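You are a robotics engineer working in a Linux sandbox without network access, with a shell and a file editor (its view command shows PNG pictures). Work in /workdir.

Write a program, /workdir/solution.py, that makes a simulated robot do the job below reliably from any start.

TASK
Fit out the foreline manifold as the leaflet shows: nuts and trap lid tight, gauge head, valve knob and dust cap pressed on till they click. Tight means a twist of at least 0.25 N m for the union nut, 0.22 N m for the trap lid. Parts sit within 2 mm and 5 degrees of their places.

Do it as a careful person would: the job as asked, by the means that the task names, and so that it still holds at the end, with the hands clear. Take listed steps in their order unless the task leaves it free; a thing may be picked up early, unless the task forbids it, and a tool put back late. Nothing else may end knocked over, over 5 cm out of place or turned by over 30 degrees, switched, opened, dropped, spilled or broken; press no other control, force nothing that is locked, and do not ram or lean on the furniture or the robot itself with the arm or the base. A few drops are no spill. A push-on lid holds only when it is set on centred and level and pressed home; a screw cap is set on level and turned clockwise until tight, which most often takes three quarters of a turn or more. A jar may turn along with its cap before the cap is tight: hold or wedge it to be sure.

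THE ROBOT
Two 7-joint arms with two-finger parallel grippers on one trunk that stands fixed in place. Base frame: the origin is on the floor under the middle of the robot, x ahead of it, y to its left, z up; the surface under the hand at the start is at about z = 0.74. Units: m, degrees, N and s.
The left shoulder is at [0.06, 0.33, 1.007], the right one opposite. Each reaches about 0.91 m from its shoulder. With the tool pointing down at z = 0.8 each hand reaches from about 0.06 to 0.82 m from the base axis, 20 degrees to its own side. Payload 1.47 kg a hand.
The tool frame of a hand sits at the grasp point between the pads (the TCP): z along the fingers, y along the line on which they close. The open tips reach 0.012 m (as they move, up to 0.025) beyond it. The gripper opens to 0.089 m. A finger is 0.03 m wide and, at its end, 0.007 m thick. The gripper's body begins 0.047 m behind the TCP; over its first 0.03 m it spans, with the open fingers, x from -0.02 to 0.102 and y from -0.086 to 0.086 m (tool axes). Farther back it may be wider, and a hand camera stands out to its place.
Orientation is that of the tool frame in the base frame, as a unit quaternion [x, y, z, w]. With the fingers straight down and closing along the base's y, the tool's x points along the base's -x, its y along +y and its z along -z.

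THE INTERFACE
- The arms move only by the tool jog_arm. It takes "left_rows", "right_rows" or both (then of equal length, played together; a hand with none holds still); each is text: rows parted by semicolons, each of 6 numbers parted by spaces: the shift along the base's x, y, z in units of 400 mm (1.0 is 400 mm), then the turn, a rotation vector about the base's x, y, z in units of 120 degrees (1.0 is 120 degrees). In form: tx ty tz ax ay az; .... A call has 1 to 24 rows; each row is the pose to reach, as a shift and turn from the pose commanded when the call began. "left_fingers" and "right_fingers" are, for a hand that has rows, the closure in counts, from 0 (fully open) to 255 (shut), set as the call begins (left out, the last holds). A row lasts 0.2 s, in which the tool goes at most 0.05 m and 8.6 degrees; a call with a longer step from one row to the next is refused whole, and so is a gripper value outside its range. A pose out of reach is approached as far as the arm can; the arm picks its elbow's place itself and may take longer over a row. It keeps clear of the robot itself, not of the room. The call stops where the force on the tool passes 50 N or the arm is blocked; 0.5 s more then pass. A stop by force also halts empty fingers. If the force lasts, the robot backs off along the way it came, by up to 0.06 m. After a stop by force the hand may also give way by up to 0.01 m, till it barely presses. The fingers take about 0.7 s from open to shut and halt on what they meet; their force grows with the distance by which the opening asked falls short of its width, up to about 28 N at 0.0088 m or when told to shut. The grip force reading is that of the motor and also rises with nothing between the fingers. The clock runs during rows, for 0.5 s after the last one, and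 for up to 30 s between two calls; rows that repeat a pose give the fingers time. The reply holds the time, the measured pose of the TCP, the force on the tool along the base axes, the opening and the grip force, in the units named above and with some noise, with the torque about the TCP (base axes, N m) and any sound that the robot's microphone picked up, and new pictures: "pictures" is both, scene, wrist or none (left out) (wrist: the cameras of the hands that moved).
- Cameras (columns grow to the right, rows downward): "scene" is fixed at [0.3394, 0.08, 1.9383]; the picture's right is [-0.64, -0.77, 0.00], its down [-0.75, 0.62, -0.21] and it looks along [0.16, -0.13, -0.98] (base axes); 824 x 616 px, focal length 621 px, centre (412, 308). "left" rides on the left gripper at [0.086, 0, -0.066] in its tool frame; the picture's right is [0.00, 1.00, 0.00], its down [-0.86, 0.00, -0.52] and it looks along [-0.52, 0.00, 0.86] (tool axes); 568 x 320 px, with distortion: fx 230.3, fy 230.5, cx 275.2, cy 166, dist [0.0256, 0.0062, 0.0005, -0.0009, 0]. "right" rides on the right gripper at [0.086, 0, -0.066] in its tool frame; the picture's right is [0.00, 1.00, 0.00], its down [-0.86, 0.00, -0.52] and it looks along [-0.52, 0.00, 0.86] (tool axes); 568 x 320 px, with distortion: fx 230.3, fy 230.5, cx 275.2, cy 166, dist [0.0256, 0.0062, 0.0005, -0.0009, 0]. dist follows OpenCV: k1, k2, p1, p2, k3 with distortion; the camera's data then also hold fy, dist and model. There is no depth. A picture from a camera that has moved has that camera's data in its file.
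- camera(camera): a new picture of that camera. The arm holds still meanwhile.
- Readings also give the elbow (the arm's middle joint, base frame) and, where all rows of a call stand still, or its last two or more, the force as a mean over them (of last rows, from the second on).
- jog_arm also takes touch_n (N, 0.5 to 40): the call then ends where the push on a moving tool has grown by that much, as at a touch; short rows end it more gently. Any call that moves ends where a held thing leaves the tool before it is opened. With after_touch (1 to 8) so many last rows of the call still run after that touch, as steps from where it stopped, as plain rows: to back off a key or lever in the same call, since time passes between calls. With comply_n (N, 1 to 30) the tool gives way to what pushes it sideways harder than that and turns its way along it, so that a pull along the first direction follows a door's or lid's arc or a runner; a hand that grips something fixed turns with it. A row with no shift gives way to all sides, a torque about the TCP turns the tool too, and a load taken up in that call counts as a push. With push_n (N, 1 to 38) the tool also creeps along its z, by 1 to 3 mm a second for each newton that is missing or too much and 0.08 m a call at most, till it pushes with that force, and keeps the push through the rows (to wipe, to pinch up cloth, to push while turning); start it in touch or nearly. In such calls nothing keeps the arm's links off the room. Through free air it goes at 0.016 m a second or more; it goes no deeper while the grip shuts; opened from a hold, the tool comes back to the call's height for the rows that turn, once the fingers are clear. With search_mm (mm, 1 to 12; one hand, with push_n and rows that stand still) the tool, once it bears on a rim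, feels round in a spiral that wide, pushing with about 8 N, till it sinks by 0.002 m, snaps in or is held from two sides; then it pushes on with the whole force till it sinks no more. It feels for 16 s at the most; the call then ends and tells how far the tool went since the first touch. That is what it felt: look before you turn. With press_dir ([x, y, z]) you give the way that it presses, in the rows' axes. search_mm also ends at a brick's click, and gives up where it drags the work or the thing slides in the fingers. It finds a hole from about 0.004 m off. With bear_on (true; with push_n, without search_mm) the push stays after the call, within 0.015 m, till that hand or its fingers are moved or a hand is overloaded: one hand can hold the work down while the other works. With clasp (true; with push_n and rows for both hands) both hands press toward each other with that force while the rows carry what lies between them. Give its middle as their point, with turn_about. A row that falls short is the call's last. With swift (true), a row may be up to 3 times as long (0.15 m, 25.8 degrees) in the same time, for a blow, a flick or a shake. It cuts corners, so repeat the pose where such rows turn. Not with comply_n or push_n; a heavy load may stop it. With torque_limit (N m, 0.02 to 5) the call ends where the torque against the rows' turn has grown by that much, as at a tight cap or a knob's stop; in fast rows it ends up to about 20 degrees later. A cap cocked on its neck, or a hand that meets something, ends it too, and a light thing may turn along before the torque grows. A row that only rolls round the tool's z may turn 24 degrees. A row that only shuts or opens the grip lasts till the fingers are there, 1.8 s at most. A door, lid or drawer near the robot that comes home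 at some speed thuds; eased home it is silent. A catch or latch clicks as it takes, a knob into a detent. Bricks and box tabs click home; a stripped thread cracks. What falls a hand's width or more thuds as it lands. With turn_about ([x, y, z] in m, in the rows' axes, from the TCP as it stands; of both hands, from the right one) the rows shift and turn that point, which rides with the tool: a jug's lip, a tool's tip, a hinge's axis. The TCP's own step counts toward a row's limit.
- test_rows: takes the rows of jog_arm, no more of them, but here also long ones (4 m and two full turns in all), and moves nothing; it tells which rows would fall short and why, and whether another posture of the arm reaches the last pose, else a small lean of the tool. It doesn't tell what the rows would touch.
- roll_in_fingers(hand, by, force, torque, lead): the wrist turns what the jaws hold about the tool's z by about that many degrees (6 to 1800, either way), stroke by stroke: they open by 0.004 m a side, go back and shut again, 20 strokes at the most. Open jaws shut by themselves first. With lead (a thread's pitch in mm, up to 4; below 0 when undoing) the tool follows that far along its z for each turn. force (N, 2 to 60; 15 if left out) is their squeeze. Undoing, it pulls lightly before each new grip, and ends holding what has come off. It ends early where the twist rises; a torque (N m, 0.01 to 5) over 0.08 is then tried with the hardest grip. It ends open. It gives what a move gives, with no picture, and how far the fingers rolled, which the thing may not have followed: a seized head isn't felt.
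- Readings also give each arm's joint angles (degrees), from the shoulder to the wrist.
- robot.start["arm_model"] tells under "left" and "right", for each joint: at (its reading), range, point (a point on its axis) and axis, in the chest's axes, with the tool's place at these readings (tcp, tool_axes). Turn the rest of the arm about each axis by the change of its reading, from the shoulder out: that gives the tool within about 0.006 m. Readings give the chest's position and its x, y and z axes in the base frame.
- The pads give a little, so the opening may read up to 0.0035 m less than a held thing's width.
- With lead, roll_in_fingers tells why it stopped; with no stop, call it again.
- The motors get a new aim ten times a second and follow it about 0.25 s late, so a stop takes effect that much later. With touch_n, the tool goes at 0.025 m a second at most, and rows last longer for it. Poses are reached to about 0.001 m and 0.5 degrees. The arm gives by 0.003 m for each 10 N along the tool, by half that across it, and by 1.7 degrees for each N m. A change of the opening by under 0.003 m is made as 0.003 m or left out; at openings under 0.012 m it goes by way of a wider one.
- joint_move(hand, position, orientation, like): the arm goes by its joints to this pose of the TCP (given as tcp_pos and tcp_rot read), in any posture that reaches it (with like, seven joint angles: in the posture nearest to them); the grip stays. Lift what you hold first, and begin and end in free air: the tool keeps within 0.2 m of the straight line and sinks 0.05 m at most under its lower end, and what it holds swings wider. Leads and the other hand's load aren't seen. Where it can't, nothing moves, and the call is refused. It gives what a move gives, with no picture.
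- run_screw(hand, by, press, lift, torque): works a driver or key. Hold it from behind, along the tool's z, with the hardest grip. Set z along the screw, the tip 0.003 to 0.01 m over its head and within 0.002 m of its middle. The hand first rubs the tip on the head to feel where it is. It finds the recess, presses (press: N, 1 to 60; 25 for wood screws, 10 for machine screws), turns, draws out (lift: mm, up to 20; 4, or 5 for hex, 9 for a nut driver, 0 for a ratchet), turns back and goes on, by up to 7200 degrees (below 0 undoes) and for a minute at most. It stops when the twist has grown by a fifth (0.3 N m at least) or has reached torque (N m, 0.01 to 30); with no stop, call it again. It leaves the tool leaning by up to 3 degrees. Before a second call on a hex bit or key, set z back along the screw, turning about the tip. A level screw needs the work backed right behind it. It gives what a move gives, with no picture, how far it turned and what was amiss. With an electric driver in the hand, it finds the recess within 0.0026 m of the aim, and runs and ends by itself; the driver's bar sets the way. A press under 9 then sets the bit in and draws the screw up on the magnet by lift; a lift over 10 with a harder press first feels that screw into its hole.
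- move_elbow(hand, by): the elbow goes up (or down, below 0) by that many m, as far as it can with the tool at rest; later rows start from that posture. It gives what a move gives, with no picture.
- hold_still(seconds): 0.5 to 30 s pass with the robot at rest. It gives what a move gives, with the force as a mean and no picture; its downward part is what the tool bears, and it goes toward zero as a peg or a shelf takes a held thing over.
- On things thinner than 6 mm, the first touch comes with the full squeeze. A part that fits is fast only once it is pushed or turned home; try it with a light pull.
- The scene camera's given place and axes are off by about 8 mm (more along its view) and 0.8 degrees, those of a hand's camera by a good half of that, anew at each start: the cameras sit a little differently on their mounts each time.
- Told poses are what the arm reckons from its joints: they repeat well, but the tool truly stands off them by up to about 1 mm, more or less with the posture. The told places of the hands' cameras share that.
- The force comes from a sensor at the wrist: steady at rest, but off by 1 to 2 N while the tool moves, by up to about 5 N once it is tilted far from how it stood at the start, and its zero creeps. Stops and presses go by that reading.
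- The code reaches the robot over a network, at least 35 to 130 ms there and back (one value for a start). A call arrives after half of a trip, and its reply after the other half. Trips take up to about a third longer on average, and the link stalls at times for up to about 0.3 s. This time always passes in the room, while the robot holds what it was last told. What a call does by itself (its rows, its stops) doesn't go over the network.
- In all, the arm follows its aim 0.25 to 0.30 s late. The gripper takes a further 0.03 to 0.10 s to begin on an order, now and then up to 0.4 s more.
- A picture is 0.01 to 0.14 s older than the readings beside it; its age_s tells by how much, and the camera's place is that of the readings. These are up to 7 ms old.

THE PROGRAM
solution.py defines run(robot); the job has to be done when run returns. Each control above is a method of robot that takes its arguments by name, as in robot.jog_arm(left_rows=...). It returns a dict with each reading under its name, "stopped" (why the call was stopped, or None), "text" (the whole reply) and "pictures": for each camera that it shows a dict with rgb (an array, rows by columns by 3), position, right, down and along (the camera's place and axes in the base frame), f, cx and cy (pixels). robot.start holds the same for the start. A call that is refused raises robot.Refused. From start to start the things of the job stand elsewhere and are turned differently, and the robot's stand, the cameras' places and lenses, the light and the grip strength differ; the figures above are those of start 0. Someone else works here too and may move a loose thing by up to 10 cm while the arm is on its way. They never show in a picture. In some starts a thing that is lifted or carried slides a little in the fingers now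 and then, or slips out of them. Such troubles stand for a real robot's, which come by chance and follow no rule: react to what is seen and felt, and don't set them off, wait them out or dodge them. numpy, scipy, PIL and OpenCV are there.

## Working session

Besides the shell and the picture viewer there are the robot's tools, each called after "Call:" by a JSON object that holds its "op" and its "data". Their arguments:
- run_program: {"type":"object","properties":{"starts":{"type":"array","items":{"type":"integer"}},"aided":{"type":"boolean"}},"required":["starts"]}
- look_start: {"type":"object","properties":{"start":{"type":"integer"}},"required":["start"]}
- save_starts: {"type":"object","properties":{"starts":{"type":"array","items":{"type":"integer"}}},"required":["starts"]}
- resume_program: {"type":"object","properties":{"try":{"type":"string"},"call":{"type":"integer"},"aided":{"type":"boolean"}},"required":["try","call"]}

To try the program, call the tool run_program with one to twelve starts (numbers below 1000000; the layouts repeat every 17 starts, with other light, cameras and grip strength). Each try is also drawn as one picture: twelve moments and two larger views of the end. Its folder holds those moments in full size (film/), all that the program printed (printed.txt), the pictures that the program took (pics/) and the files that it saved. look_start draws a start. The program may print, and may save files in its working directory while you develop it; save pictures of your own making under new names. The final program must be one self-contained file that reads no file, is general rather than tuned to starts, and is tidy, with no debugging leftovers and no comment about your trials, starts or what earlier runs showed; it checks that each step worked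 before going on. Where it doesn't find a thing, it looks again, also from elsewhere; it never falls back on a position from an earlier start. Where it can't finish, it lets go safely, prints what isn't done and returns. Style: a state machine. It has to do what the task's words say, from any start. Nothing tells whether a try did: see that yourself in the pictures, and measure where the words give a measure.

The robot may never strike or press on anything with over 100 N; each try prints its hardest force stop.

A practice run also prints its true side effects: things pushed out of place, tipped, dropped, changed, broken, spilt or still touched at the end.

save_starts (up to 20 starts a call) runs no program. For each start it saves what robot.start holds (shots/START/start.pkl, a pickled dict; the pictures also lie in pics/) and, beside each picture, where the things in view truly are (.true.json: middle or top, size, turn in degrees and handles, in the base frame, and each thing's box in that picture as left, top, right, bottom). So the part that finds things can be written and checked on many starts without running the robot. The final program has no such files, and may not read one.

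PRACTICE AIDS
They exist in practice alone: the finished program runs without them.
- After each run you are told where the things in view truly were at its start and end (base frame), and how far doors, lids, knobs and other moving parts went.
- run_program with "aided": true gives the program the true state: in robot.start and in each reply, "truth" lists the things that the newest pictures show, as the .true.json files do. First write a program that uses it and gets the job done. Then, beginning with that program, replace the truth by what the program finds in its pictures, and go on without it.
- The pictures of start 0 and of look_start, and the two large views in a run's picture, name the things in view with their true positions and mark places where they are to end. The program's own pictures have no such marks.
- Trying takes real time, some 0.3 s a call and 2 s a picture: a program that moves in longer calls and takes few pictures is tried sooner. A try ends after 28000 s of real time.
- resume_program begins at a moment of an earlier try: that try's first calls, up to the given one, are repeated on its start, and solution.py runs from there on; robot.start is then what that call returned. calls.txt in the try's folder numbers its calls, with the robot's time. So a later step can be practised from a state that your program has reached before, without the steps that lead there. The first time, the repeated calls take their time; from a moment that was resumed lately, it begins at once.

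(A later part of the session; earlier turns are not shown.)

```bash
cd /workdir/dev; cat src/a_head.py src/b_shapes.py src/c_view.py
```

```text
"""Fits out the foreline manifold in the order of its leaflet.

Every part is a solid of revolution. One model of each serves to find it in a
picture, to measure it on the bench, in the fingers or on its port, and to keep
the hand clear of it. A state machine takes the parts one at a time.
Lengths are in metres and angles in degrees unless a comment says otherwise.
"""
import itertools
from dataclasses import dataclass, field, replace
from functools import lru_cache

import cv2
import numpy as np
from scipy import ndimage
from scipy.optimize import least_squares
from scipy.spatial import ConvexHull
from scipy.spatial.transform import Rotation

MM = 0.001
UP = np.array([0.0, 0.0, 1.0])
BENCH = 0.74


def unit(v):
    v = np.asarray(v, float)
    return v / np.maximum(np.linalg.norm(v, axis=-1, keepdims=True), 1e-12)


def heading(angle):
    return np.array([np.cos(np.radians(angle)), np.sin(np.radians(angle))])


def bearing(v):
    return float(np.degrees(np.arctan2(v[1], v[0])))


def wrap(angle):
    return (angle + 180.0) % 360.0 - 180.0


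def apart(a, b):
    """Level distance between two points."""
    return float(np.hypot(a[0] - b[0], a[1] - b[1]))


# ---------------------------------------------------------------- shapes

# Each finish has two shades: that of faces which look up, and that of the others.
# A shade is a lightness, a warmth and a greenness against the bench top.
FINISHES = {
    "steel": ((0.26, 0.11, 0.01), (-0.25, 0.03, 0.00)),
    "rim": ((0.08, 0.08, 0.00), (-0.47, 0.02, 0.00)),
    "white": ((0.19, 0.20, 0.03), (-0.15, 0.19, 0.03)),
    "slate": ((-0.50, 0.03, 0.00), (-0.75, 0.00, 0.00)),
    "black": ((-0.70, 0.00, 0.00), (-0.78, 0.00, 0.00)),
    "brass": ((0.06, 1.13, 0.43), (-0.32, 1.22, 0.33)),
    "orange": ((-0.19, 1.74, -0.08), (-0.55, 1.13, -0.30)),
    "red": ((-0.24, 1.44, -0.99), (-0.61, 0.81, -0.59)),
    "green": ((-0.30, -0.16, 0.77), (-0.68, -0.11, 0.46)),
    "blue": ((-0.16, -1.50, -0.16), (-0.66, -0.71, -0.21)),
}
SHADES = np.array(list(FINISHES.values())).reshape(-1, 3)


class Shape:
    """A solid of revolution, given by its outline of (radius, height, finish) in mm.

    The outline runs outward along the bottom, up the side and inward over the
    top. Each finish is that of the face which begins at its corner.
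    """
    CELL = 0.25 * MM

    def __init__(self, outline):
        self.corners = np.array([c[:2] for c in outline], float) * MM
        self.finishes = [c[2] for c in outline]
        self.runs = np.roll(self.corners, -1, 0) - self.corners
        self.normals = unit(self.runs[:, ::-1] * [1, -1])
        self.radius, self.height = self.corners.max(0)
        self.wall = self.corners[self.corners[:, 0] > 0.85 * self.radius, 1].max()
        self.real = self.corners[:, 0] + np.roll(self.corners[:, 0], -1) > 0
        cells = np.round(self.corners / self.CELL).astype(np.int32)
        self.solid = np.zeros(cells.max(0)[::-1] + 3, np.uint8)
        cv2.fillPoly(self.solid, [cells + [0, 1]], 1)
        self.solid = cv2.erode(self.solid, np.ones((3, 3), np.uint8))

    def hides(self, points, eye):
        """Which points (in the shape's frame) it hides from the eye."""
        rays = unit(eye - points)
        nearest = ((UP * self.height / 2 - points) * rays).sum(1)
        span = np.hypot(self.radius, self.height / 2)
        steps = np.maximum(nearest[:, None] + np.arange(-span, span, 0.7 * MM), 0.6 * MM)
        way = points[:, None] + rays[:, None] * steps[..., None]
        col = np.round(np.hypot(way[..., 0], way[..., 1]) / self.CELL).astype(int)
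        row = np.round(way[..., 2] / self.CELL).astype(int) + 1
        rows, cols = self.solid.shape
        return self.solid[row.clip(0, rows - 1), col.clip(0, cols - 1)].any(1)

    @staticmethod
    def _swept(section, turn):
        return np.stack([section[..., 0] * np.cos(turn), section[..., 0] * np.sin(turn),
                         section[..., 1] + 0 * turn], -1)

    def faces(self, eye, step, up):
        """Points on the faces that the eye sees, with their shades and apparent areas."""
        points, areas, finishes, upward = [], [], [], []
        for i in np.flatnonzero(self.real):
            length = np.linalg.norm(self.runs[i])
            bands = max(1, round(length / step))
            for band in range(bands):
                at = self.corners[i] + self.runs[i] * (band + 0.5) / bands
                count = max(3, round(2 * np.pi * at[0] / step))
                turn = (np.arange(count) + 0.5 * band) * 2 * np.pi / count
                ring = self._swept(at, turn)
                facing = (self._swept(self.normals[i], turn) * unit(eye - ring)).sum(1)
                points.append(ring)
                areas.append(facing * length / bands * 2 * np.pi * at[0] / count)
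                finishes += [list(FINISHES).index(self.finishes[i])] * count
                upward.append(self._swept(self.normals[i], turn) @ up > 0.5)
        points, areas = np.concatenate(points), np.concatenate(areas)
        shades = 2 * np.array(finishes) + ~np.concatenate(upward)
        keep = np.flatnonzero(areas > 0)
        keep = keep[~self.hides(points[keep], eye)]
        return points[keep], shades[keep], areas[keep]

    def edges(self, eye, step):
        """Points and directions of the creases and outlines that the eye sees."""
        points, tangents = [], []
        for i, corner in enumerate(self.corners):
            if corner[0] > 0:
                count = max(10, round(2 * np.pi * corner[0] / step))
                turn = np.arange(count) * 2 * np.pi / count
                ring = self._swept(corner, turn)
                before, after = ((self._swept(self.normals[k], turn) * (eye - ring)).sum(1) > 0
                                 for k in (i - 1, i))
                sharp = (self.normals[i - 1] @ self.normals[i] < 0.3
                         or self.finishes[i - 1] != self.finishes[i])
                keep = (before != after) | (before & after & sharp)
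                points.append(ring[keep])
                tangents.append(np.stack([-np.sin(turn), np.cos(turn), 0 * turn], 1)[keep])
            if self.runs[i, 1] > 3 * MM and corner[0] < np.hypot(eye[0], eye[1]):
                count = max(1, round(self.runs[i, 1] / step))
                wall = corner + np.outer((np.arange(count) + 0.5) / count, self.runs[i])
                graze = np.arccos(corner[0] / np.hypot(eye[0], eye[1]))
                for side in (-graze, graze):
                    points.append(self._swept(wall, np.arctan2(eye[1], eye[0]) + side))
                    tangents.append(np.tile(UP, (count, 1)))
        points, tangents = np.concatenate(points), np.concatenate(tangents)
        keep = ~self.hides(points, eye)
        return points[keep], tangents[keep]


def centring_ring(bore, spigot, outside):
    turns = np.radians(np.linspace(-110, 110, 7))
    rubber = [(outside - 3 + 3 * np.cos(t), 5.5 + 3 * np.sin(t), "black") for t in turns]
    return Shape([(bore, 0, "rim"), (spigot, 0, "rim")] + rubber[:-1]
                 + [rubber[-1][:2] + ("rim",), (spigot, 10.6, "rim"), (bore, 10.6, "rim")])


def fitting(finish, *upper):
    return Shape([(0, 3, finish), (13.5, 3, finish), (13.5, 0, finish), (19.8, 0, finish),
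                  (19.8, 5.5, finish)] + list(upper))


SHAPES = {
    "drying cartridge": Shape([(0, 0, "orange"), (19.3, 0, "orange"), (19.3, 28.5, "orange"),
                               (6.4, 28.5, "orange"), (6.4, 46.3, "steel"), (0, 46.3, "steel")]),
    "small ring": centring_ring(10.4, 12.8, 17.4),
    "large ring": centring_ring(17.2, 19.5, 24.2),
    "gauge tube": fitting("steel", (11.9, 5.5, "steel"), (11.9, 40.5, "steel"), (7.5, 40.5, "black"),
                          (7.5, 51.3, "black"), (0, 51.3, "black")),
    "valve housing": fitting("brass", (11.9, 5.5, "brass"), (11.9, 35.5, "brass"),
                             (3.9, 35.5, "brass"), (3.9, 45.7, "steel"), (0, 45.7, "steel")),
    "blanking stopper": fitting("black", (9.8, 5.5, "black"), (9.8, 31, "black"), (0, 31, "black")),
    "hose nozzle": fitting("white", (11.9, 5.5, "white"), (11.9, 29, "white"), (6.7, 29, "white"),
                           (6.7, 51, "white"), (4.2, 51, "slate"), (0, 51, "slate")),
    "union nut": Shape([(22.5, 0, "blue"), (25.9, 0, "blue"), (25.9, 24, "blue"), (14, 24, "blue"),
                        (14, 19, "blue"), (22.5, 19, "blue")]),
    "trap lid": Shape([(0, 21, "steel"), (25.5, 21, "steel"), (25.5, 0, "steel"), (28.8, 0, "steel"),
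                       (28.8, 25.5, "steel"), (16.9, 25.5, "steel"), (16.9, 40.3, "steel"),
                       (0, 40.3, "steel")]),
    "gauge head": Shape([(0, 12, "black"), (8.5, 12, "black"), (8.5, 0, "green"), (19.6, 0, "green"),
                         (19.6, 36, "green"), (14.7, 36, "black"), (3.2, 36, "white"),
                         (0, 36, "white")]),
    "valve knob": Shape([(0, 10, "black"), (4.5, 10, "black"), (4.5, 0, "slate"), (17, 0, "slate"),
                         (17, 15, "slate"), (0, 15, "slate")]),
    "dust cap": Shape([(0, 20, "red"), (7.5, 20, "red"), (7.5, 0, "red"), (10.3, 0, "red"),
                       (10.3, 22.6, "red"), (0, 22.6, "red")]),
    "port": Shape([(0, 0, "steel"), (21.3, 0, "steel"), (21.3, 14.5, "steel"), (13.4, 14.5, "black"),
                   (13.4, 1, "black"), (0, 1, "black")]),
    "trap": Shape([(0, 0, "steel"), (24.3, 0, "steel"), (24.3, 34, "steel"), (20.5, 34, "steel"),
                   (20.5, 1, "steel"), (0, 1, "steel")]),
}


@dataclass(eq=False)
class Body:
    """A shape at a place: the middle of its bottom, and the way that its top points."""
    kind: str
    base: np.ndarray
    axis: np.ndarray = field(default_factory=UP.copy)

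    @property
    def shape(self):
        return SHAPES[self.kind]

    @property
    def frame(self):
        across = unit(np.cross([0.36, 0.48, 0.8], self.axis))
        return np.column_stack([across, np.cross(self.axis, across), self.axis])

    @property
    def middle(self):
        return self.base + self.axis * self.shape.height / 2

    @property
    def lean(self):
        return float(np.degrees(np.arccos(np.clip(self.axis[2], -1, 1))))

    @property
    def stature(self):
        """How high it stands as it lies."""
        upright = abs(self.axis[2])
        return self.shape.height * upright + 2 * self.shape.radius * np.sqrt(max(0.0, 1 - upright ** 2))

    @property
    def spread(self):
        """How far it reaches from its middle, seen from above."""
        return float(np.hypot(self.shape.radius, self.shape.height / 2 * np.hypot(*self.axis[:2])))

    def local(self, points):
        return (points - self.base) @ self.frame

    def moved(self, shift, turn=(0, 0, 0)):
        """A copy, shifted and turned (in radians) about its middle."""
        axis = Rotation.from_rotvec(turn).apply(self.axis)
        return Body(self.kind, self.middle + shift - axis * self.shape.height / 2, axis)

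    def hides(self, points, eye):
        return self.shape.hides(self.local(points), self.local(eye))

    def faces(self, eye, step):
        points, shades, areas = self.shape.faces(self.local(eye), step, UP @ self.frame)
        return points @ self.frame.T + self.base, shades, areas

    def edges(self, eye, step):
        points, tangents = self.shape.edges(self.local(eye), step)
        return points @ self.frame.T + self.base, tangents @ self.frame.T


@dataclass
class Block:
    """A box between two corners, given in a frame of its own."""
    origin: np.ndarray
    axes: np.ndarray
    low: tuple
    high: tuple

    def hides(self, points, eye):
        start, rays = (eye - self.origin) @ self.axes, (points - eye) @ self.axes
        enter, leave = 0.0, 1.0
        for k in range(3):
            rate = 1 / np.where(np.abs(rays[..., k]) < 1e-9, 1e-9, rays[..., k])
            one, other = (self.low[k] - start[k]) * rate, (self.high[k] - start[k]) * rate
            enter = np.maximum(enter, np.minimum(one, other))
            leave = np.minimum(leave, np.maximum(one, other))
        return enter < leave

    def skin(self, step):
        """Points all over its surface."""
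        lines = [np.linspace(a, b, int((b - a) / step) + 2) for a, b in zip(self.low, self.high)]
        grid = np.stack(np.meshgrid(*lines), -1).reshape(-1, 3)
        outer = ((grid == self.low) | (grid == self.high)).any(1)
        return grid[outer] @ self.axes.T + self.origin


def box_round(body, margin=2 * MM):
    wide = body.shape.radius + margin
    return Block(body.base, body.frame, (-wide, -wide, -margin), (wide, wide, body.shape.height + margin))


def box_between(one, other, half):
    along = unit(other - one)
    return Block(one, Body("port", one, along).frame, (-half, -half, -half),
                 (half, half, np.linalg.norm(other - one) + half))


def tip_reach(opening):
    """How far the finger tips reach beyond the TCP: the fingers swing on 55 mm links."""
    return float(np.sqrt(0.055 ** 2 - (opening / 2 - 0.009) ** 2) - 0.030)


def finger_blocks(position, axes, opening, margin=0.0):
    pad, tip, blocks = opening / 2, tip_reach(opening), []
    for wide, thick, near, far in ((0.015, 0.008, 0.0, 0.014), (0.015, 0.015, 0.012, 0.044),
                                   (0.018, 0.033, 0.042, 0.062), (0.020, 0.042, 0.059, 0.110)):
        for inner, outer in ((pad, pad + thick), (-pad - thick, -pad)):
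            blocks.append(Block(position, axes, (-wide - margin, inner - margin, tip - far),
                                (wide + margin, outer + margin, tip - near + margin)))
    return blocks


@lru_cache(maxsize=None)
def hand_skin(opening):
    """Points on the fingers, the gripper's body, its camera and the wrist, in the tool's frame."""
    here = np.zeros(3), np.eye(3)
    rest = [Block(*here, (-0.038, -0.056, -0.170), (0.038, 0.056, -0.078)),
            Block(*here, (0.060, -0.024, -0.077), (0.102, 0.024, -0.047)),
            Block(*here, (0.030, -0.024, -0.125), (0.120, 0.024, -0.077)),
            Block(*here, (-0.055, -0.055, -0.280), (0.055, 0.055, -0.170))]
    return np.concatenate([block.skin(7 * MM) for block in finger_blocks(*here, opening)]
                          + [block.skin(14 * MM) for block in rest])


# ---------------------------------------------------------------- pictures

class View:
    """One picture with its camera and the parts of the robot that screen its view.

    The correction is a shift and a turn (in radians) in the camera's own axes.
    """

    def __init__(self, picture, correction=None, screens=()):
        self.rgb = np.asarray(picture["rgb"], np.float32)
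        self.size = np.array(self.rgb.shape[1::-1])
        self.told_eye = np.array(picture["position"], float)
        axes = np.column_stack([picture["right"], picture["down"], picture["along"]])
        self.told_axes = Rotation.from_matrix(axes).as_matrix()
        self.focal = np.array([picture["f"], picture.get("fy", picture["f"])], float)
        self.centre = np.array([picture["cx"], picture["cy"]], float) - 0.5
        self.dist = np.array(picture.get("dist", np.zeros(5)), float)
        self.screens = list(screens)
        self.correct(np.zeros(6) if correction is None else correction)

    def correct(self, correction):
        self.eye = self.told_eye + self.told_axes @ correction[:3]
        self.axes = self.told_axes @ Rotation.from_rotvec(correction[3:]).as_matrix()

    def project(self, points):
        seen = (np.asarray(points) - self.eye) @ self.axes
        depth = np.maximum(seen[..., 2], 1e-3)
        x, y = seen[..., 0] / depth, seen[..., 1] / depth
        k1, k2, p1, p2, k3 = self.dist
        r2 = np.minimum(x * x + y * y, 9.0)
        gain = 1 + r2 * (k1 + r2 * (k2 + r2 * k3))
        bent = [x * gain + 2 * p1 * x * y + p2 * (r2 + 2 * x * x),
                y * gain + p1 * (r2 + 2 * y * y) + 2 * p2 * x * y]
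        return np.stack(bent, -1) * self.focal + self.centre

    def on_level(self, pixels, height):
        """Where the rays through these pixels meet a level plane."""
        lens = np.array([[self.focal[0], 0, self.centre[0]], [0, self.focal[1], self.centre[1]], [0, 0, 1]])
        flat = cv2.undistortPoints(pixels.reshape(-1, 1, 2).astype(float), lens, self.dist)[:, 0]
        rays = np.column_stack([flat, np.ones(len(flat))]) @ self.axes.T
        far = (self.eye[2] - height) / np.maximum(-rays[:, 2:], 0.02)
        return (self.eye + rays * far).reshape(*pixels.shape[:-1], 3)

    def inside(self, pixels, margin=2):
        return ((pixels >= margin) & (pixels <= self.size - 1 - margin)).all(-1)

    def pixel_size(self, point):
        return float(np.linalg.norm(point - self.eye) / self.focal[0])

    def sees(self, points, others=()):
        seen = self.inside(self.project(points))
        for other in [*self.screens, *others]:
            if len(points):
                seen &= ~other.hides(points, self.eye)
        return seen

    def sample(self, pixels, image=None):
        pixels = np.clip(pixels, -9, 9999).astype(np.float32)
        return cv2.remap(self.rgb if image is None else image, pixels[..., 0], pixels[..., 1],
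                         cv2.INTER_LINEAR, borderMode=cv2.BORDER_REPLICATE)


class Outline:
    """The edges of a body in a view, with the picture's contrast across each of them."""
    STEP = 0.25

    def __init__(self, view, body, others, reach):
        points, tangents = body.edges(view.eye, max(1.5 * view.pixel_size(body.middle), 0.9 * MM))
        keep = view.sees(points, others) & (points[:, 2] > BENCH - MM)
        self.view, self.points = view, points[keep]
        self.share = keep.mean()
        if keep.sum() < 12:
            self.share = 0.0
            return
        self.pixels = view.project(self.points)
        along = unit(view.project(self.points + tangents[keep] * 0.1 * MM) - self.pixels)
        self.normals = along[:, ::-1] * [1, -1]
        count = int((reach + 1.5) / self.STEP)
        self.offsets = np.arange(-count, count + 1) * self.STEP
        across = self.pixels[:, None] + self.normals[:, None] * self.offsets[:, None]
        colours = sum(view.sample(across + along[:, None] * k) for k in (-0.8, 0, 0.8)) / 3
        slope = ndimage.gaussian_filter1d(colours, 0.6 / self.STEP, axis=1, order=1) / self.STEP
        level = ndimage.gaussian_filter1d(colours.mean(2), 1.5 / self.STEP, axis=1) + 60
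        contrast = np.linalg.norm(slope, axis=2) / level
        self.strength = contrast / (contrast + 0.12)
        self.contrast = contrast

    def motion(self, shifts):
        """How far each edge point moves across its edge, in pixels, for shifts of the points."""
        return ((self.view.project(self.points + shifts) - self.pixels) * self.normals).sum(-1)

    def support(self, offsets):
        index = np.round((offsets - self.offsets[0]) / self.STEP).astype(int)
        return self.strength[np.arange(len(self.points)), index.clip(0, len(self.offsets) - 1)]

    def peaks(self, window):
        """For each point: the offset of the picture's edge next to it, and that edge's strength."""
        c = self.contrast
        crest = np.zeros(c.shape, bool)
        crest[:, 1:-1] = (c[:, 1:-1] >= c[:, :-2]) & (c[:, 1:-1] > c[:, 2:])
        worth = crest * self.strength * np.exp(-0.5 * (self.offsets / window) ** 2)
        rows, best = np.arange(len(c)), worth.argmax(1).clip(1, c.shape[1] - 2)
        low, top, high = (c[rows, best + k] for k in (-1, 0, 1))
        fine = 0.5 * (low - high) / np.minimum(low - 2 * top + high, -1e-9)
        return (self.offsets[best] + fine.clip(-1, 1) * self.STEP,
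                self.strength[rows, best] * crest[rows, best])


LEVEL = np.array([[1.0, 0, 0, 0, 0, 0], [0, 1.0, 0, 0, 0, 0]])


def fit_edges(view, body, freedoms, search=0.0, others=()):
    """Moves a body until its edges lie on the picture's; returns it with the quality of the fit.

    Each row of freedoms is a shift and a turn by which the body may well be off.
    The first two are also searched through, as far as `search`.
    """
    pixel = view.pixel_size(body.middle)
    if search:
        outline = Outline(view, body, others, 1.5 * search / pixel)
        if outline.share < 0.15:
            return body, 0.0
        ways = unit(freedoms[:2, :3])
        rates = np.array([outline.motion(way * 0.1 * MM) / (0.1 * MM) for way in ways])
        line = np.arange(-search, search + 1e-9, max(0.5 * pixel, search / 25))
        grid = np.array([p for p in itertools.product(line, line) if np.hypot(*p) <= search])
        body = body.moved(grid[outline.support(grid @ rates).mean(1).argmax()] @ ways)
    start, amounts = body, np.zeros(len(freedoms))
    for window in (1.5, 1.2, 0.9, 0.9):
        outline = Outline(view, body, others, 3.0)
        if outline.share < 0.15:
            return body, 0.0
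        offsets, strengths = outline.peaks(window)
        arms = outline.points - body.middle
        rates = np.column_stack([outline.motion(0.01 * (f[:3] + np.cross(f[3:], arms))) / 0.01
                                 for f in freedoms])
        step = np.zeros(len(freedoms))
        for _ in range(4):
            misses = (offsets - rates @ step) / (0.6 * window)
            weights = strengths ** 2 / (1 + misses ** 2) ** 2
            step = np.linalg.solve(rates.T @ (rates * weights[:, None]) + np.eye(len(step)),
                                   rates.T @ (weights * offsets) - amounts)
        amounts += step
        change = amounts @ freedoms
        body = start.moved(change[:3], change[3:])
    return body, float(np.mean(strengths * (np.abs(offsets - rates @ step) < 0.9)))
```

```bash
cd /workdir/dev; cat src/d_find.py src/e_arm.py
```

```text
# ---------------------------------------------------------------- the manifold and its leaflet

PORTS = {"trap": 0.162, "gauge": 0.080, "vent": 0.0, "spare": -0.080, "pump": -0.160}
SMALL_PORTS = ("gauge", "vent", "spare", "pump")
DECK = 0.035
RIM = DECK + SHAPES["port"].height


def level_axes(angle):
    return Rotation.from_euler("z", angle, degrees=True).as_matrix()


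def disc_grid(middle, radius, step):
    line = np.arange(-round(radius / step), round(radius / step) + 1) * step
    grid = np.stack(np.meshgrid(line, line, [0.0]), -1).reshape(-1, 3)
    return middle + grid[np.linalg.norm(grid, axis=1) <= radius + 1e-9]


def circle(radius, count):
    return np.array([[*heading(a), 0.0] for a in np.arange(count) * 360 / count]) * radius


@dataclass
class Manifold:
    """Its frame stands on the bench under the vent port, with y toward the trap."""
    origin: np.ndarray
    angle: float

    def at(self, x, y, z):
        return self.origin + level_axes(self.angle) @ [x, y, z]

    def socket(self, port):
        return Body("trap" if port == "trap" else "port", self.at(0, PORTS[port], DECK))

    def blocks(self):
        frame = self.origin, level_axes(self.angle)
        return [Block(*frame, (-0.030, -0.192, 0), (0.030, 0.194, DECK + MM)),
                Block(*frame, (-0.020, -0.215, 0), (0.020, 0.217, 0.007))]


def find_manifold(view, near=None):
    """Finds the row of four dark bores in bright rims; returns it with the contrast of its bores."""
    step = 2.5 * MM
    if near is None:
        middle, span, angles, unseen = (0.55, 0.0), (0.4, 0.95), np.arange(-21, 22, 1.5), 0.0
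    else:
        middle, span, angles, unseen = near.origin, (0.08, 0.3), [near.angle], 0.4
    xs, ys = (middle[k] + np.arange(-span[k], span[k], step) for k in (0, 1))
    plane = np.stack(np.meshgrid(xs, ys, [BENCH + RIM], indexing="ij"), -1)[:, :, 0]
    light, seen = view.sample(view.project(plane)).mean(2) + 15, view.sees(plane)
    if not seen.any():
        return near, 0.0
    radius = np.hypot(*np.mgrid[-9:10, -9:10]) * step
    inner, outer = (ring / ring.sum() for ring in (radius < 0.011, np.abs(radius - 0.0175) < 0.002))
    rim = cv2.filter2D(np.log(np.minimum(light, np.median(light[seen]))), -1, outer)
    bore = np.where(ndimage.minimum_filter(seen, 11), rim - np.log(cv2.filter2D(light, -1, inner)), unseen)
    too_far = near is not None and np.linalg.norm(plane - near.origin - UP * RIM, axis=2) > 0.039
    best, manifold = 0.0, near
    for angle in angles:
        dx, dy = heading(angle + 90) / step
        row = [cv2.warpAffine(bore, np.float32([[1, 0, -y * dy], [0, 1, -y * dx]]), bore.shape[::-1])
               for y in [PORTS[port] for port in SMALL_PORTS] + [PORTS["pump"] - 0.08]]
        score = np.tensordot([0.45, 0.25, 0.2, 0.1], np.sort(row[:4], 0), 1)
        score -= 0.7 * np.maximum(row[4] - 0.4, 0) + 9 * too_far
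        at = np.unravel_index(score.argmax(), score.shape)
        if score[at] > best:
            best, manifold = float(score[at]), Manifold(plane[at] - UP * RIM, float(angle))
    return manifold, best


@dataclass
class Leaflet:
    """Its frame stands at the middle of its foot, with x pointing behind it."""
    origin: np.ndarray
    angle: float
    HALF, LENGTH, LEAN = 0.21, 0.30, 30.0

    @property
    def axes(self):
        return Rotation.from_euler("yz", [self.LEAN, self.angle], degrees=True).as_matrix()

    def blocks(self):
        wide = self.HALF + 0.006
        return [Block(self.origin, self.axes, (-0.006, -wide, -0.006), (0.01, wide, self.LENGTH + 0.01)),
                Block(self.origin, level_axes(self.angle), (-0.004, -wide, 0), (0.4, wide, 0.01))]


def find_leaflet(views, manifold):
    """Finds the warm white sheet behind the manifold by its foot and its sides."""
    foot = [(0, y, 0, 0, 0, 1) for y in np.linspace(-0.2, 0.2, 21)]
    sides = [(0, -s * Leaflet.HALF, z, 0, s, 0) for s in (1, -1) for z in np.linspace(0.01, 0.15, 8)]
    border, inward = np.split(np.array(foot + sides), 2, 1)
    warmth = []
    for view in views:
        tone = np.log(cv2.GaussianBlur(view.rgb, (0, 0), 1.0) + 10)
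        warmth.append(tone[..., 0] - tone[..., 2] + 0.3 * tone.mean(2))
    best = Leaflet(manifold.at(0.18, 0, 0), manifold.angle)
    for span, step, turns in ((0.16, 0.005, np.arange(-15, 16, 1.5)), (0.006, 0.002, [-1, 0, 1])):
        places, found = disc_grid(best.origin, span, step), []
        places = places[np.abs((places - manifold.origin) @ level_axes(manifold.angle)[:, 0] - 0.18) < 0.07]
        for angle in np.add(best.angle, turns):
            axes, score = Leaflet(best.origin, angle).axes, 0.0
            for view, image in zip(views, warmth):
                paper, bench = (places[:, None] + (border + inward * k) @ axes.T for k in (0.005, -0.007))
                inner, outer = view.project(paper), view.project(bench)
                contrast = np.tanh((view.sample(inner, image) - view.sample(outer, image)) / 0.16)
                score = score + (contrast * view.inside(inner)).mean(1)
            found.append((score.max(), Leaflet(places[score.argmax()], float(angle))))
        contrast, best = max(found, key=lambda pair: pair[0])
    return best, float(contrast)


# ---------------------------------------------------------------- finding loose parts by their colours

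USUAL_MATCH = {"drying cartridge": 0.92, "small ring": 0.84, "large ring": 0.84, "gauge tube": 0.72,
               "valve housing": 0.89, "blanking stopper": 0.94, "hose nozzle": 0.74, "union nut": 0.91,
               "trap lid": 0.76, "gauge head": 0.91, "valve knob": 0.95, "dust cap": 0.94}


def tones(rgb, bench):
    """Lightness, warmth and greenness against the bench's own colour."""
    red, green, blue = np.moveaxis((rgb + 5) / (bench + 5) - 1, -1, 0)
    return np.stack([(red + green + blue) / 3, 2 * (red - blue), 3 * green - 1.5 * (red + blue)], -1)


def pattern(body, eye):
    """Points on a body and on the bench round it, with their expected tones and apparent areas."""
    step = (body.shape.radius + 10 * MM) / 8
    points, shades, areas = body.faces(eye, step)
    floor = disc_grid(body.middle * [1, 1, 0] + UP * (body.middle[2] - body.stature / 2),
                      body.spread + 14 * MM, 1.3 * step)
    floor = floor[~body.hides(floor, eye)]
    gap = (np.hypot(*(floor - body.middle)[:, :2].T) - body.spread) / MM
    out, wall = np.maximum(gap, 0), body.shape.wall / MM
    shadow = np.where(gap < -4, -0.72, -0.55) * wall / (wall + 6 + 2 * out + 0.6 * out ** 2)
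    return (np.concatenate([points, floor]), np.concatenate([SHADES[shades], np.outer(shadow, [1, 0, 0])]),
            np.concatenate([areas, (1.3 * step) ** 2 * unit(eye - floor)[:, 2]]), len(points))


@lru_cache(maxsize=None)
def upright_pattern(kind, elevation):
    """The pattern of an upright part as seen from that high over its x axis."""
    across, height = heading(elevation)
    return pattern(Body(kind, np.zeros(3)), np.array([across, 0, height]) * 0.3)


@dataclass(eq=False)
class Sighting:
    """A part as a picture showed it. Its colours and its edges each match it from 0 to 1."""
    body: Body
    colours: float
    edges: float
    share: float
    pixel: float

    @property
    def worth(self):
        return self.colours + 0.4 * self.edges


def touching(one, other):
    return apart(one.middle, other.middle) < 0.85 * (one.spread + other.spread)


class Bench:
    """A view of the bench: which pixels show it, and their tones against its bare top."""

    def __init__(self, view, zone, blocks):
        self.view, size = view, tuple(view.size)
        small = cv2.resize(view.rgb, tuple(view.size // 2), interpolation=cv2.INTER_AREA)
        pixels = np.stack(np.meshgrid(*(np.arange(n) * 2 + 0.5 for n in view.size // 2)), -1)
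        floor = view.on_level(pixels, BENCH)
        shown = np.linalg.norm(floor - view.eye, axis=2) < 4 * MM * view.focal[0]
        for block in [*view.screens, *blocks]:
            shown[shown] = ~block.hides(floor[shown], view.eye)
        bare = shown & zone(floor)
        top = np.median(small[bare], 0) if bare.any() else np.full(3, 150.0)
        self.glare = top.min() > 243
        blur = 0.005 * view.focal[0] / (view.eye[2] - BENCH)
        for spread in (0.28, 0.2, 0.16):
            like = bare * np.exp(-(tones(small, top) ** 2).sum(2) / spread ** 2)
            sums = cv2.resize(np.dstack([small * like[..., None], like]), tuple(view.size // 8),
                              interpolation=cv2.INTER_AREA)
            sums = cv2.resize(cv2.GaussianBlur(sums, (0, 0), blur), small.shape[1::-1])
            top = (sums[..., :3] + 0.01 * top) / (sums[..., 3:] + 0.01)
        shown = cv2.resize(shown.astype(np.uint8), size, interpolation=cv2.INTER_NEAREST)
        self.shown = np.pad(shown, 1)
        self.tones = np.pad(tones(cv2.GaussianBlur(view.rgb, (0, 0), 0.55), cv2.resize(top, size)),
                            ((1, 1), (1, 1), (0, 0))).astype(np.float32)

    def cells(self, points):
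        pixels = np.round(self.view.project(points)).clip(-1, self.view.size).astype(int) + 1
        return pixels[..., 1], pixels[..., 0]

    def match(self, points, expected, areas, count):
        """How much of what shows at these points the expected tones explain, and the share on show."""
        cells = self.cells(points)
        weights, seen = self.shown[cells] * areas, self.tones[cells]
        share = weights[..., :count].sum(-1) / areas[:count].sum()
        both = (np.einsum("...k,...k", seen, expected) * weights).sum(-1)
        model = weights @ (expected ** 2).sum(1) + 1e-12
        picture = ((np.einsum("...k,...k", seen, seen) + 0.003) * weights).sum(-1) + 1e-12
        gain = (both / model).clip(0.7, 1.35)
        return (2 * gain * both - gain ** 2 * model) / picture * np.minimum(1, 0.25 + share), share

    def match_upright(self, kind, places):
        sight = self.view.eye - places - UP * SHAPES[kind].height / 2
        across = np.hypot(sight[:, 0], sight[:, 1])
        elevations = np.round(np.degrees(np.arctan2(sight[:, 2], across)) / 8) * 8
        toward = sight * [1, 1, 0] / np.maximum(across, 1e-6)[:, None]
        frames = np.stack([toward, np.cross(UP, toward), np.broadcast_to(UP, toward.shape)], 1)
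        colours, share = np.zeros((2, len(places)))
        for elevation in np.unique(elevations):
            some = elevations == elevation
            points, *rest = upright_pattern(kind, elevation)
            colours[some], share[some] = self.match(places[some, None] + points @ frames[some], *rest)
        return colours, share

    def odd_places(self, places):
        """Those of the places over which something else than the bench shows."""
        odd = (self.shown > 0) & ((np.linalg.norm(self.tones, axis=2) > 0.22) | (self.tones[..., 0] > 0.09))
        probes = np.concatenate([circle(r, 6) + UP * z for r, z in ((0.005, 0.02), (0.014, 0.008))])
        rim = self.cells(places[:, None] + circle(0.05, 12))
        return places[(odd[self.cells(places[:, None] + probes)].sum(1) >= 5) & (odd[rim].sum(1) < 9)]

    def strike_out(self, body):
        pixels = self.view.project(body.edges(self.view.eye, 3 * MM)[0]) + 1
        mask = np.zeros(self.shown.shape, np.uint8)
        cv2.fillConvexPoly(mask, cv2.convexHull(np.round(pixels).astype(np.int32)), 1)
        self.shown[cv2.dilate(mask, np.ones((5, 5), np.uint8)) > 0] = 0

    def sighting(self, body, colours, share, found):
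        others = [s.body for s in found if apart(s.body.base, body.base) < 0.09]
        body, edges = fit_edges(self.view, body, LEVEL * 2 * MM, 3 * MM, others)
        return Sighting(body, colours / USUAL_MATCH[body.kind], edges, share, self.view.pixel_size(body.base))

    def parts(self, places, kinds):
        """The upright parts that stand on these places, the plainest first."""
        places, guesses, found = self.odd_places(places), [], []
        for kind in kinds if len(places) else ():
            colours = self.match_upright(kind, places)[0]
            left = np.flatnonzero(colours > 0.3 * USUAL_MATCH[kind])
            while len(left) and sum(guess[1].kind == kind for guess in guesses) < 12:
                best = places[left[colours[left].argmax()]]
                near = disc_grid(best, 3 * MM, MM)
                fine = self.match_upright(kind, near)[0]
                guesses.append((fine.max() / USUAL_MATCH[kind], Body(kind, near[fine.argmax()])))
                left = left[np.linalg.norm(places[left] - best, axis=1) > 0.025]
        guesses.sort(key=lambda guess: -guess[0])
        while guesses and guesses[0][0] > 0.55:
            (plainest, first), rivals = guesses[0], []
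            for score, body in guesses:
                if score > plainest - 0.15 and touching(body, first):
                    colours, share = self.match_upright(body.kind, body.base[None])
                    rivals.append(self.sighting(body, float(colours[0]), float(share[0]), found))
            best = max(rivals, key=lambda sighting: sighting.worth)
            guesses = guesses[1:]
            if best.share > 0.5 and best.worth > 0.85 and best.edges > 0.33:
                found.append(best)
                self.strike_out(best.body)
                guesses = [guess for guess in guesses if not touching(guess[1], best.body)]
        return found


# ---------------------------------------------------------------- the arms

class Trouble(Exception):
    """A step did not go as it should."""


class Dropped(Trouble):
    """The part has left the fingers."""


@dataclass(eq=False)
class Pose:
    """A place of the TCP. The yaw is the bearing of the camera; the fingers tilt toward it."""
    position: np.ndarray
    yaw: float
    tilt: float = 0.0

    @property
    def axes(self):
        return Rotation.from_euler("yz", [-self.tilt, self.yaw], degrees=True).as_matrix() * [1, -1, -1]

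    def shifted(self, shift):
        return replace(self, position=self.position + shift)

    def at_height(self, height):
        return self.shifted(UP * (height - self.position[2]))

    def carry(self, points):
        return points @ self.axes.T + self.position


class Arm:
    """One arm with its gripper and camera. Its twist is the yaw against the way the arm points."""
    STRETCH, WRIST_BACK, WRIST_ASIDE = 0.636, 0.247, 0.076

    def __init__(self, robot, side, readings):
        model = robot.start["arm_model"][side]
        self.robot, self.side, self.readings = robot, side, readings
        self.shoulder = np.add(readings["chest position"], model["point"][1])
        self.sense = -np.sign(np.dot(model["axis"][6], model["tool_axes"][2]))
        self.correction = np.zeros(6)
        self.calibrated = False
        self.rims = {}
        self.load = None
        self.sounds = []

    def read(self, name):
        return np.array(self.readings[f"{self.side}_{name}"], float)

    @property
    def position(self):
        return self.read("tcp_pos")

    @property
    def axes(self):
        return Rotation.from_quat(self.read("tcp_rot")).as_matrix()

    @property
    def pose(self):
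        camera = self.axes[:, 0]
        tilt = float(np.degrees(np.arcsin(camera[2])))
        return Pose(self.position, bearing(camera), tilt if abs(tilt) > 2 else 0.0)

    @property
    def opening(self):
        return float(self.read("grip_width"))

    @property
    def wrist_angle(self):
        return float(self.sense * self.read("joint angles")[6])

    @property
    def held(self):
        """The part in the fingers, in the base frame."""
        return Body(self.load.kind, self.position + self.axes @ self.load.base, self.axes @ self.load.axis)

    def take_up(self, body):
        self.load = Body(body.kind, (body.base - self.position) @ self.axes, body.axis @ self.axes)

    def aim(self, point):
        return bearing(point - self.shoulder)

    def twist(self, pose):
        return wrap(pose.yaw - self.aim(pose.position))

    def stretch(self, pose):
        """How far from the shoulder the wrist is at this pose."""
        along = pose.axes[:, 2]
        back = self.shoulder - pose.position + along * self.WRIST_BACK
        return float(np.hypot(back @ along, np.linalg.norm(np.cross(back, along)) - self.WRIST_ASIDE))

    def reaches(self, pose):
        return 0.11 < self.stretch(pose) < self.STRETCH and abs(self.twist(pose)) <= 150

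    def blocks(self):
        """Boxes round the whole arm."""
        elbow, wrist = self.read("elbow"), self.position - 0.26 * self.axes[:, 2]
        return [box_between(self.shoulder - 0.2 * UP, self.shoulder, 0.07),
                box_between(self.shoulder, elbow, 0.08), box_between(elbow, wrist, 0.1),
                Block(self.position, self.axes, (-0.06, -0.095, -0.3), (0.125, 0.095, 0.03))]

    def look(self):
        screens = finger_blocks(self.position, self.axes, self.opening, 1.2 * MM)
        return View(self.robot.camera(camera=self.side)["pictures"][self.side], self.correction, screens)

    def note(self, reply):
        self.readings.update(reply)
        self.sounds += [line for line in reply["text"].splitlines() if line.startswith("heard")]
        if self.load and self.opening < HOLDS[self.load.kind].width / 2:
            raise Dropped(f"the {self.load.kind} left the fingers")
        return reply["stopped"]

    def send(self, steps, opening=None, **options):
        """Runs rows of a shift and a rotation vector from here; returns why they stopped, if they did."""
        rows = "; ".join(" ".join(f"{v:.6f}" for v in (*np.divide(shift, 0.4), *np.divide(turn, 120)))
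                         for shift, turn in steps)
        options[f"{self.side}_rows"] = rows
        if opening is not None:
            options[f"{self.side}_fingers"] = int(np.clip(round((0.0887 - opening) / 0.000349), 0, 255))
        return self.note(self.robot.jog_arm(**options))

    def step_to(self, pose):
        turn = Rotation.from_matrix(pose.axes @ self.axes.T).as_rotvec(degrees=True)
        return pose.position - self.position, turn

    def set_fingers(self, opening):
        self.send([(np.zeros(3), np.zeros(3))], opening)

    def let_go(self, opening):
        self.load = None
        self.set_fingers(opening)

    def rest(self, seconds=0.5):
        self.note(self.robot.hold_still(seconds=seconds))

    def slide(self, pose, pace=0.04, **options):
        """Goes straight to a pose nearby, by `pace` a row; returns why it stopped, if it did."""
        shift, turn = self.step_to(pose)
        count = max(int(np.linalg.norm(shift) / pace), int(np.linalg.norm(turn) / 8)) + 1
        count = min(count, 24)
        return self.send([(shift * k / count, turn * k / count) for k in range(1, count + 1)], **options)

    def go(self, pose, pace=0.04, **options):
        stopped = self.slide(pose, pace, **options)
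        if stopped:
            raise Trouble(f"the {self.side} hand was stopped: {stopped}")

    def path(self, start, goal, count):
        """Poses along a straight way that bends round the shoulder and keeps the wrist off its stops."""
        first = self.twist(start)
        first += 360 * round((self.wrist_angle - first) / 360)
        poses = []
        for share in np.linspace(0, 1, count + 1)[1:]:
            position = start.position + share * (goal.position - start.position)
            least = min(0.24, apart(start.position, self.shoulder), apart(goal.position, self.shoulder))
            radius = max(apart(position, self.shoulder), least)
            position[:2] = self.shoulder[:2] + heading(self.aim(position)) * radius
            yaw = self.aim(position) + first + share * (self.twist(goal) - first)
            poses.append(Pose(position, yaw, start.tilt + share * (goal.tilt - start.tilt)))
        return poses

    def swing(self, goal, opening=None):
        """Goes along the path to a pose, in free air."""
        start = self.pose
        fine = [start] + self.path(start, goal, 120)
        effort = np.cumsum([max(np.linalg.norm(b.position - a.position) / 0.04,
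                                np.hypot(wrap(b.yaw - a.yaw), b.tilt - a.tilt) / 7) + 1e-6
                            for a, b in zip(fine, fine[1:])])
        marks = np.linspace(0, effort[-1], int(effort[-1]) + 2)[1:]
        poses = [fine[min(k + 1, 120)] for k in np.searchsorted(effort, marks)]
        for first in range(0, len(poses), 22):
            stopped = self.send([self.step_to(pose) for pose in poses[first:first + 22]], opening)
            shift, turn = self.step_to(poses[first:first + 22][-1])
            if stopped or np.linalg.norm(shift) > 6 * MM or np.linalg.norm(turn) > 4:
                raise Trouble(f"the {self.side} hand did not get there: {stopped or 'out of reach'}")

    def roll(self, angle, pace=22.0, sink=0.0, **options):
        """Turns the tool about its own axis; a positive angle is anticlockwise from above."""
        axis, count = -self.axes[:, 2], min(24, int(abs(angle) / pace) + 1)
        return self.send([(-axis * sink * k / count, axis * angle * k / count)
                          for k in range(1, count + 1)], **options)

    def feel_down(self, pose, slack=3 * MM):
        """Comes down on something that should be touched at this pose; returns whether it was."""
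        if self.position[2] > pose.position[2] + slack + MM:
            if self.slide(pose.shifted(UP * slack), 5 * MM, touch_n=4):
                return True
        return bool(self.slide(pose.shifted(-UP * slack), MM, touch_n=3))
```

```bash
cd /workdir/dev; cat src/f_plan.py; cat devtail.py build.py
```

```text
# ---------------------------------------------------------------- grips and free ways

@dataclass(frozen=True)
class Hold:
    """The band by which a part is taken: its width, and its lower and upper edge over the part's bottom."""
    width: float
    low: float
    high: float


HOLDS = {kind: Hold(*np.multiply(band, MM)) for kind, band in {
    "drying cartridge": (12.7, 36.5, 46), "small ring": (34.7, 2.5, 8), "large ring": (48.0, 2.5, 8),
    "gauge tube": (23.8, 12, 40), "valve housing": (23.8, 12, 35), "blanking stopper": (19.6, 10, 31),
    "hose nozzle": (23.7, 10, 29), "union nut": (51.0, 7, 24), "trap lid": (57.4, 7, 25),
    "gauge head": (39.1, 10, 36), "valve knob": (34.0, 3, 15), "dust cap": (20.5, 5, 22)}.items()}
PAD = 0.015


def tip_drop(opening, tilt):
    """How far under the TCP the lowest corner of a finger is."""
    across, along = heading(tilt)
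    return tip_reach(opening) * across + PAD * abs(along)


def grip_pose(body, yaw, tilt):
    """The pose in which the shut fingers hold an upright part by its band."""
    hold, (cos, sin) = HOLDS[body.kind], heading(tilt)
    behind = min(PAD * cos, 0.25 * (hold.high - hold.low) * cos / max(sin, 1e-6))
    low = hold.low - (MM if tilt else 0)
    corner = body.base + np.append(-behind * heading(yaw), low)
    pose = Pose(corner, yaw, tilt)
    return pose.shifted(pose.axes @ [PAD, 0, -tip_reach(hold.width)])


def skin_of(opening, load=None):
    """Points on the hand and on the part in it, in the tool's frame."""
    points = hand_skin(round(opening, 3))
    if load is None:
        return points
    rings = [circle(load.shape.radius, 16) + UP * z for z in (0, load.shape.height)]
    return np.concatenate([points, np.concatenate(rings) @ load.frame.T + load.base])


class Terrain:
    """What the hand has to keep clear of. Beyond the work area low things may stand unseen."""

    def __init__(self, manifold, leaflet, area, bodies):
        self.manifold, self.leaflet, self.area = manifold, leaflet, area
        posts = []
        for body in bodies:
            shape = body.shape
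            if body.lean > 10:
                posts.append((*body.middle[:2], body.spread, body.middle[2] + body.stature / 2))
                continue
            upper = shape.corners[shape.corners[:, 1] > shape.wall, 0].max(initial=0.0)
            posts += [(*body.base[:2], shape.radius, body.base[2] + shape.wall),
                      (*body.base[:2], upper, body.base[2] + shape.height)]
        self.posts = np.array(posts)

    def clearance(self, points):
        """The least distance from any of the points to anything but the bench itself."""
        points = points[points[:, 2] < BENCH + 0.3]
        if not len(points):
            return 1.0
        sheet = (points - self.leaflet.origin) @ self.leaflet.axes
        gaps = [np.max([-sheet[:, 0], np.abs(sheet[:, 1]) - Leaflet.HALF,
                        points[:, 2] - BENCH - 0.27], 0).min() - 4 * MM]
        points = points[points[:, 2] < BENCH + 0.16]
        if len(points):
            for block in self.manifold.blocks():
                local = (points - block.origin) @ block.axes
                outside = np.maximum(np.maximum(block.low - local, local - block.high), 0)
                gaps.append(np.linalg.norm(outside, axis=1).min())
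            within = 0.09 - (points[:, :2] @ self.area[:, :2].T + self.area[:, 2]).max(1)
            gaps.append(np.maximum(np.maximum(within, points[:, 2] - BENCH - 0.11), 6 * MM).min())
            near = ((self.posts[:, :2] > points[:, :2].min(0) - 0.06)
                    & (self.posts[:, :2] < points[:, :2].max(0) + 0.06)).all(1)
            for x, y, radius, top in self.posts[near]:
                low = points[points[:, 2] < top + 0.03]
                aside = np.maximum(np.hypot(low[:, 0] - x, low[:, 1] - y) - radius, 0)
                gaps.append(np.hypot(aside, np.maximum(low[:, 2] - top, 0)).min(initial=1.0))
        return float(min(gaps))


@dataclass(eq=False)
class Grip:
    """A way for an arm to take a part off the bench or to set it there."""
    arm: Arm
    body: Body
    pose: Pose
    opening: float
    clearance: float
    cost: float

    @property
    def above(self):
        """The pose over it with the finger tips higher than any loose part."""
        return self.pose.at_height(BENCH + 0.062 + tip_drop(self.opening, self.pose.tilt))


def grips(arm, body, terrain, tilts, yaws=None):
    """The ways to take an upright part at the least tilt that allows a good one, the best first."""
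    found, wide = [], 2 * body.shape.radius
    sight = body.base + np.concatenate([circle(body.shape.radius, 8) + UP * z for z in (0.004, body.shape.wall)])
    for tilt in tilts:
        twists = np.arange(-150, 151, 10) if tilt <= 10 else np.arange(-60, 61, 10)
        for yaw in arm.aim(body.base) + twists if yaws is None else yaws:
            pose = grip_pose(body, yaw, tilt)
            grip = Grip(arm, body, pose, wide + 0.016, 0.0, 0.0)
            if not (arm.reaches(pose) and arm.reaches(grip.above.shifted(UP * 0.02))):
                continue
            for grip.opening in (wide + 0.016, wide + 0.009):
                lowest = pose.at_height(body.base[2] + tip_drop(grip.opening, tilt))
                grip.clearance = terrain.clearance(lowest.carry(skin_of(grip.opening)))
                if grip.clearance > 8 * MM:
                    break
            if grip.clearance > 2.5 * MM:
                eye = pose.carry(np.array([0.086, 0, -0.066]))
                hidden = terrain.manifold.blocks()[0].hides(sight, eye).mean()
                grip.cost = (60 * MM / min(grip.clearance, 0.016) + 0.3 * tilt + 10 * hidden
                             + max(abs(arm.twist(pose)) - 110, 0) / 12 + abs(wrap(yaw - arm.pose.yaw)) / 120
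                             + 1.5 * (grip.opening < wide + 0.012))
                found.append(grip)
        if any(grip.clearance > 8 * MM for grip in found):
            break
    return sorted(found, key=lambda grip: grip.cost)


def travel(arm, goal, terrain, opening=None):
    """Takes the hand to a pose in free air: up as far as need be, across and down."""
    start = arm.pose
    skin = skin_of(max(arm.opening, opening or 0.0), arm.load)
    skin = skin[skin[:, 2] > -0.13]
    count = int(apart(start.position, goal.position) / 0.015 + abs(arm.twist(goal) - arm.wrist_angle) / 8) + 2
    way = np.concatenate([pose.at_height(0.0).carry(skin) for pose in [start] + arm.path(start, goal, count)])
    height = max(BENCH + 0.06 - way[:, 2].min(), min(start.position[2], goal.position[2]))
    while terrain.clearance(way + UP * height) < 0.01 and height < BENCH + 0.33:
        height += 0.008
    if start.position[2] < height - 2 * MM:
        arm.go(start.at_height(height))
    if goal.position[2] > height - 2 * MM:
        arm.swing(goal, opening)
    else:
        arm.swing(goal.at_height(height), opening)
        arm.go(goal, 0.03)


# ---------------------------------------------------------------- camera calibration

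def bore_marks(view, manifold, search):
    """Where the middles of the small ports' rims show in a view."""
    marks = []
    for port in SMALL_PORTS:
        socket = manifold.socket(port)
        rim = socket.base + UP * socket.shape.height
        if view.sees(rim + circle(0.015, 8)).all() and view.pixel_size(rim) < 2.6 * MM:
            body, quality = fit_edges(view, socket, LEVEL * 3 * MM, search)
            if quality > 0.3:
                marks.append((view, port, view.project(body.base + UP * body.shape.height)))
    return marks


def adjust(marks, manifold, camera_doubt, manifold_doubt):
    """The camera's correction and the manifold's place that agree best with the marks."""
    doubts = np.concatenate([np.repeat(camera_doubt, 3), manifold_doubt])

    def solution(x):
        values = x * doubts
        return values[:6], Manifold(manifold.origin + values[6:9], manifold.angle + values[9])

    def misses(x):
        correction, placed = solution(x)
        for view in {mark[0] for mark in marks}:
            view.correct(correction)
        return np.concatenate([(view.project(placed.at(0, PORTS[port], RIM)) - pixel) / 0.4
                               for view, port, pixel in marks] + [x])

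    x = least_squares(misses, np.zeros(10), loss="soft_l1", f_scale=2.0).x
    return (*solution(x), 0.4 * float(np.median(np.abs(misses(x)[:-10]))) if marks else np.inf)


import builtins, pickle, time, traceback
_log = []; _state = {"t": 0.0, "n": 0}
np.set_printoptions(precision=4, suppress=True, linewidth=250, legacy="1.25")
def dev(*a):
    with open("log.txt", "a") as f: builtins.print("%4d %6.1f" % (_state["n"], _state["t"]), *a, file=f)
def print(*a):
    dev("PRINT", *a)
    if not str(a[0]).startswith("done"): _log.append(str(a[0])[:70])
class Proxy:
    def __init__(s, r): s.r = r; s.start = r.start; s.Refused = r.Refused
    def __getattr__(s, name):
        def call(**k):
            q = getattr(s.r, name)(**k); _state["n"] += 1; _state["t"] = q.get("t", _state["t"])
            h = "left" if "left_rows" in k else "right" if "right_rows" in k else None
            extra = [l for l in q["text"].split("\n") if not l.startswith(("left_", "right_", "chest", "t:", "left joints", "right joints", "truth", "taken"))]
            with open("calls.log", "a") as f:
                builtins.print(_state["n"], _state["t"], name, {a: (b.count(";") + 1 if a.endswith("rows") else b) for a, b in k.items()},
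                    *([q[h + "_" + n] for n in ("tcp_pos", "tcp_rot", "wrist_force", "wrist_torque", "grip_width", "joint angles", "elbow")] if h else []), extra or "", file=f)
            if q.get("truth"):
                with open("truth.log", "a") as f: builtins.print(_state["n"], [(t["name"], t["centre"], t.get("tilt")) for t in (q["truth"]["things"] if isinstance(q["truth"], dict) else q["truth"])], file=f)
            if any("heard" in l or "out of reach" in l for l in extra): dev("TEXT", extra)
            return q
        return call
def run(robot):
    job = Job(Proxy(robot)); t0 = time.time()
    try: job.run()
    except Exception: dev(traceback.format_exc()); _log.append(traceback.format_exc()[-300:])
    dev("REAL", time.time() - t0)
    builtins.print("done %d; " % sum(t.done for t in job.tasks), " | ".join([l for l in _log if not l.startswith("not done")][-5:]))
import glob,os,sys
d=os.path.dirname(os.path.abspath(__file__))
s=''.join(open(f).read() for f in sorted(glob.glob(d+'/src/*.py')))
if len(sys.argv)>1: s+=open(d+'/devtail.py').read()
else: s=''.join(l for l in s.splitlines(True) if not l.rstrip().endswith('#dev'))
compile(s,'solution.py','exec'); open(d+'/../solution.py','w').write(s); print(s.count('\n'),'lines')
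```

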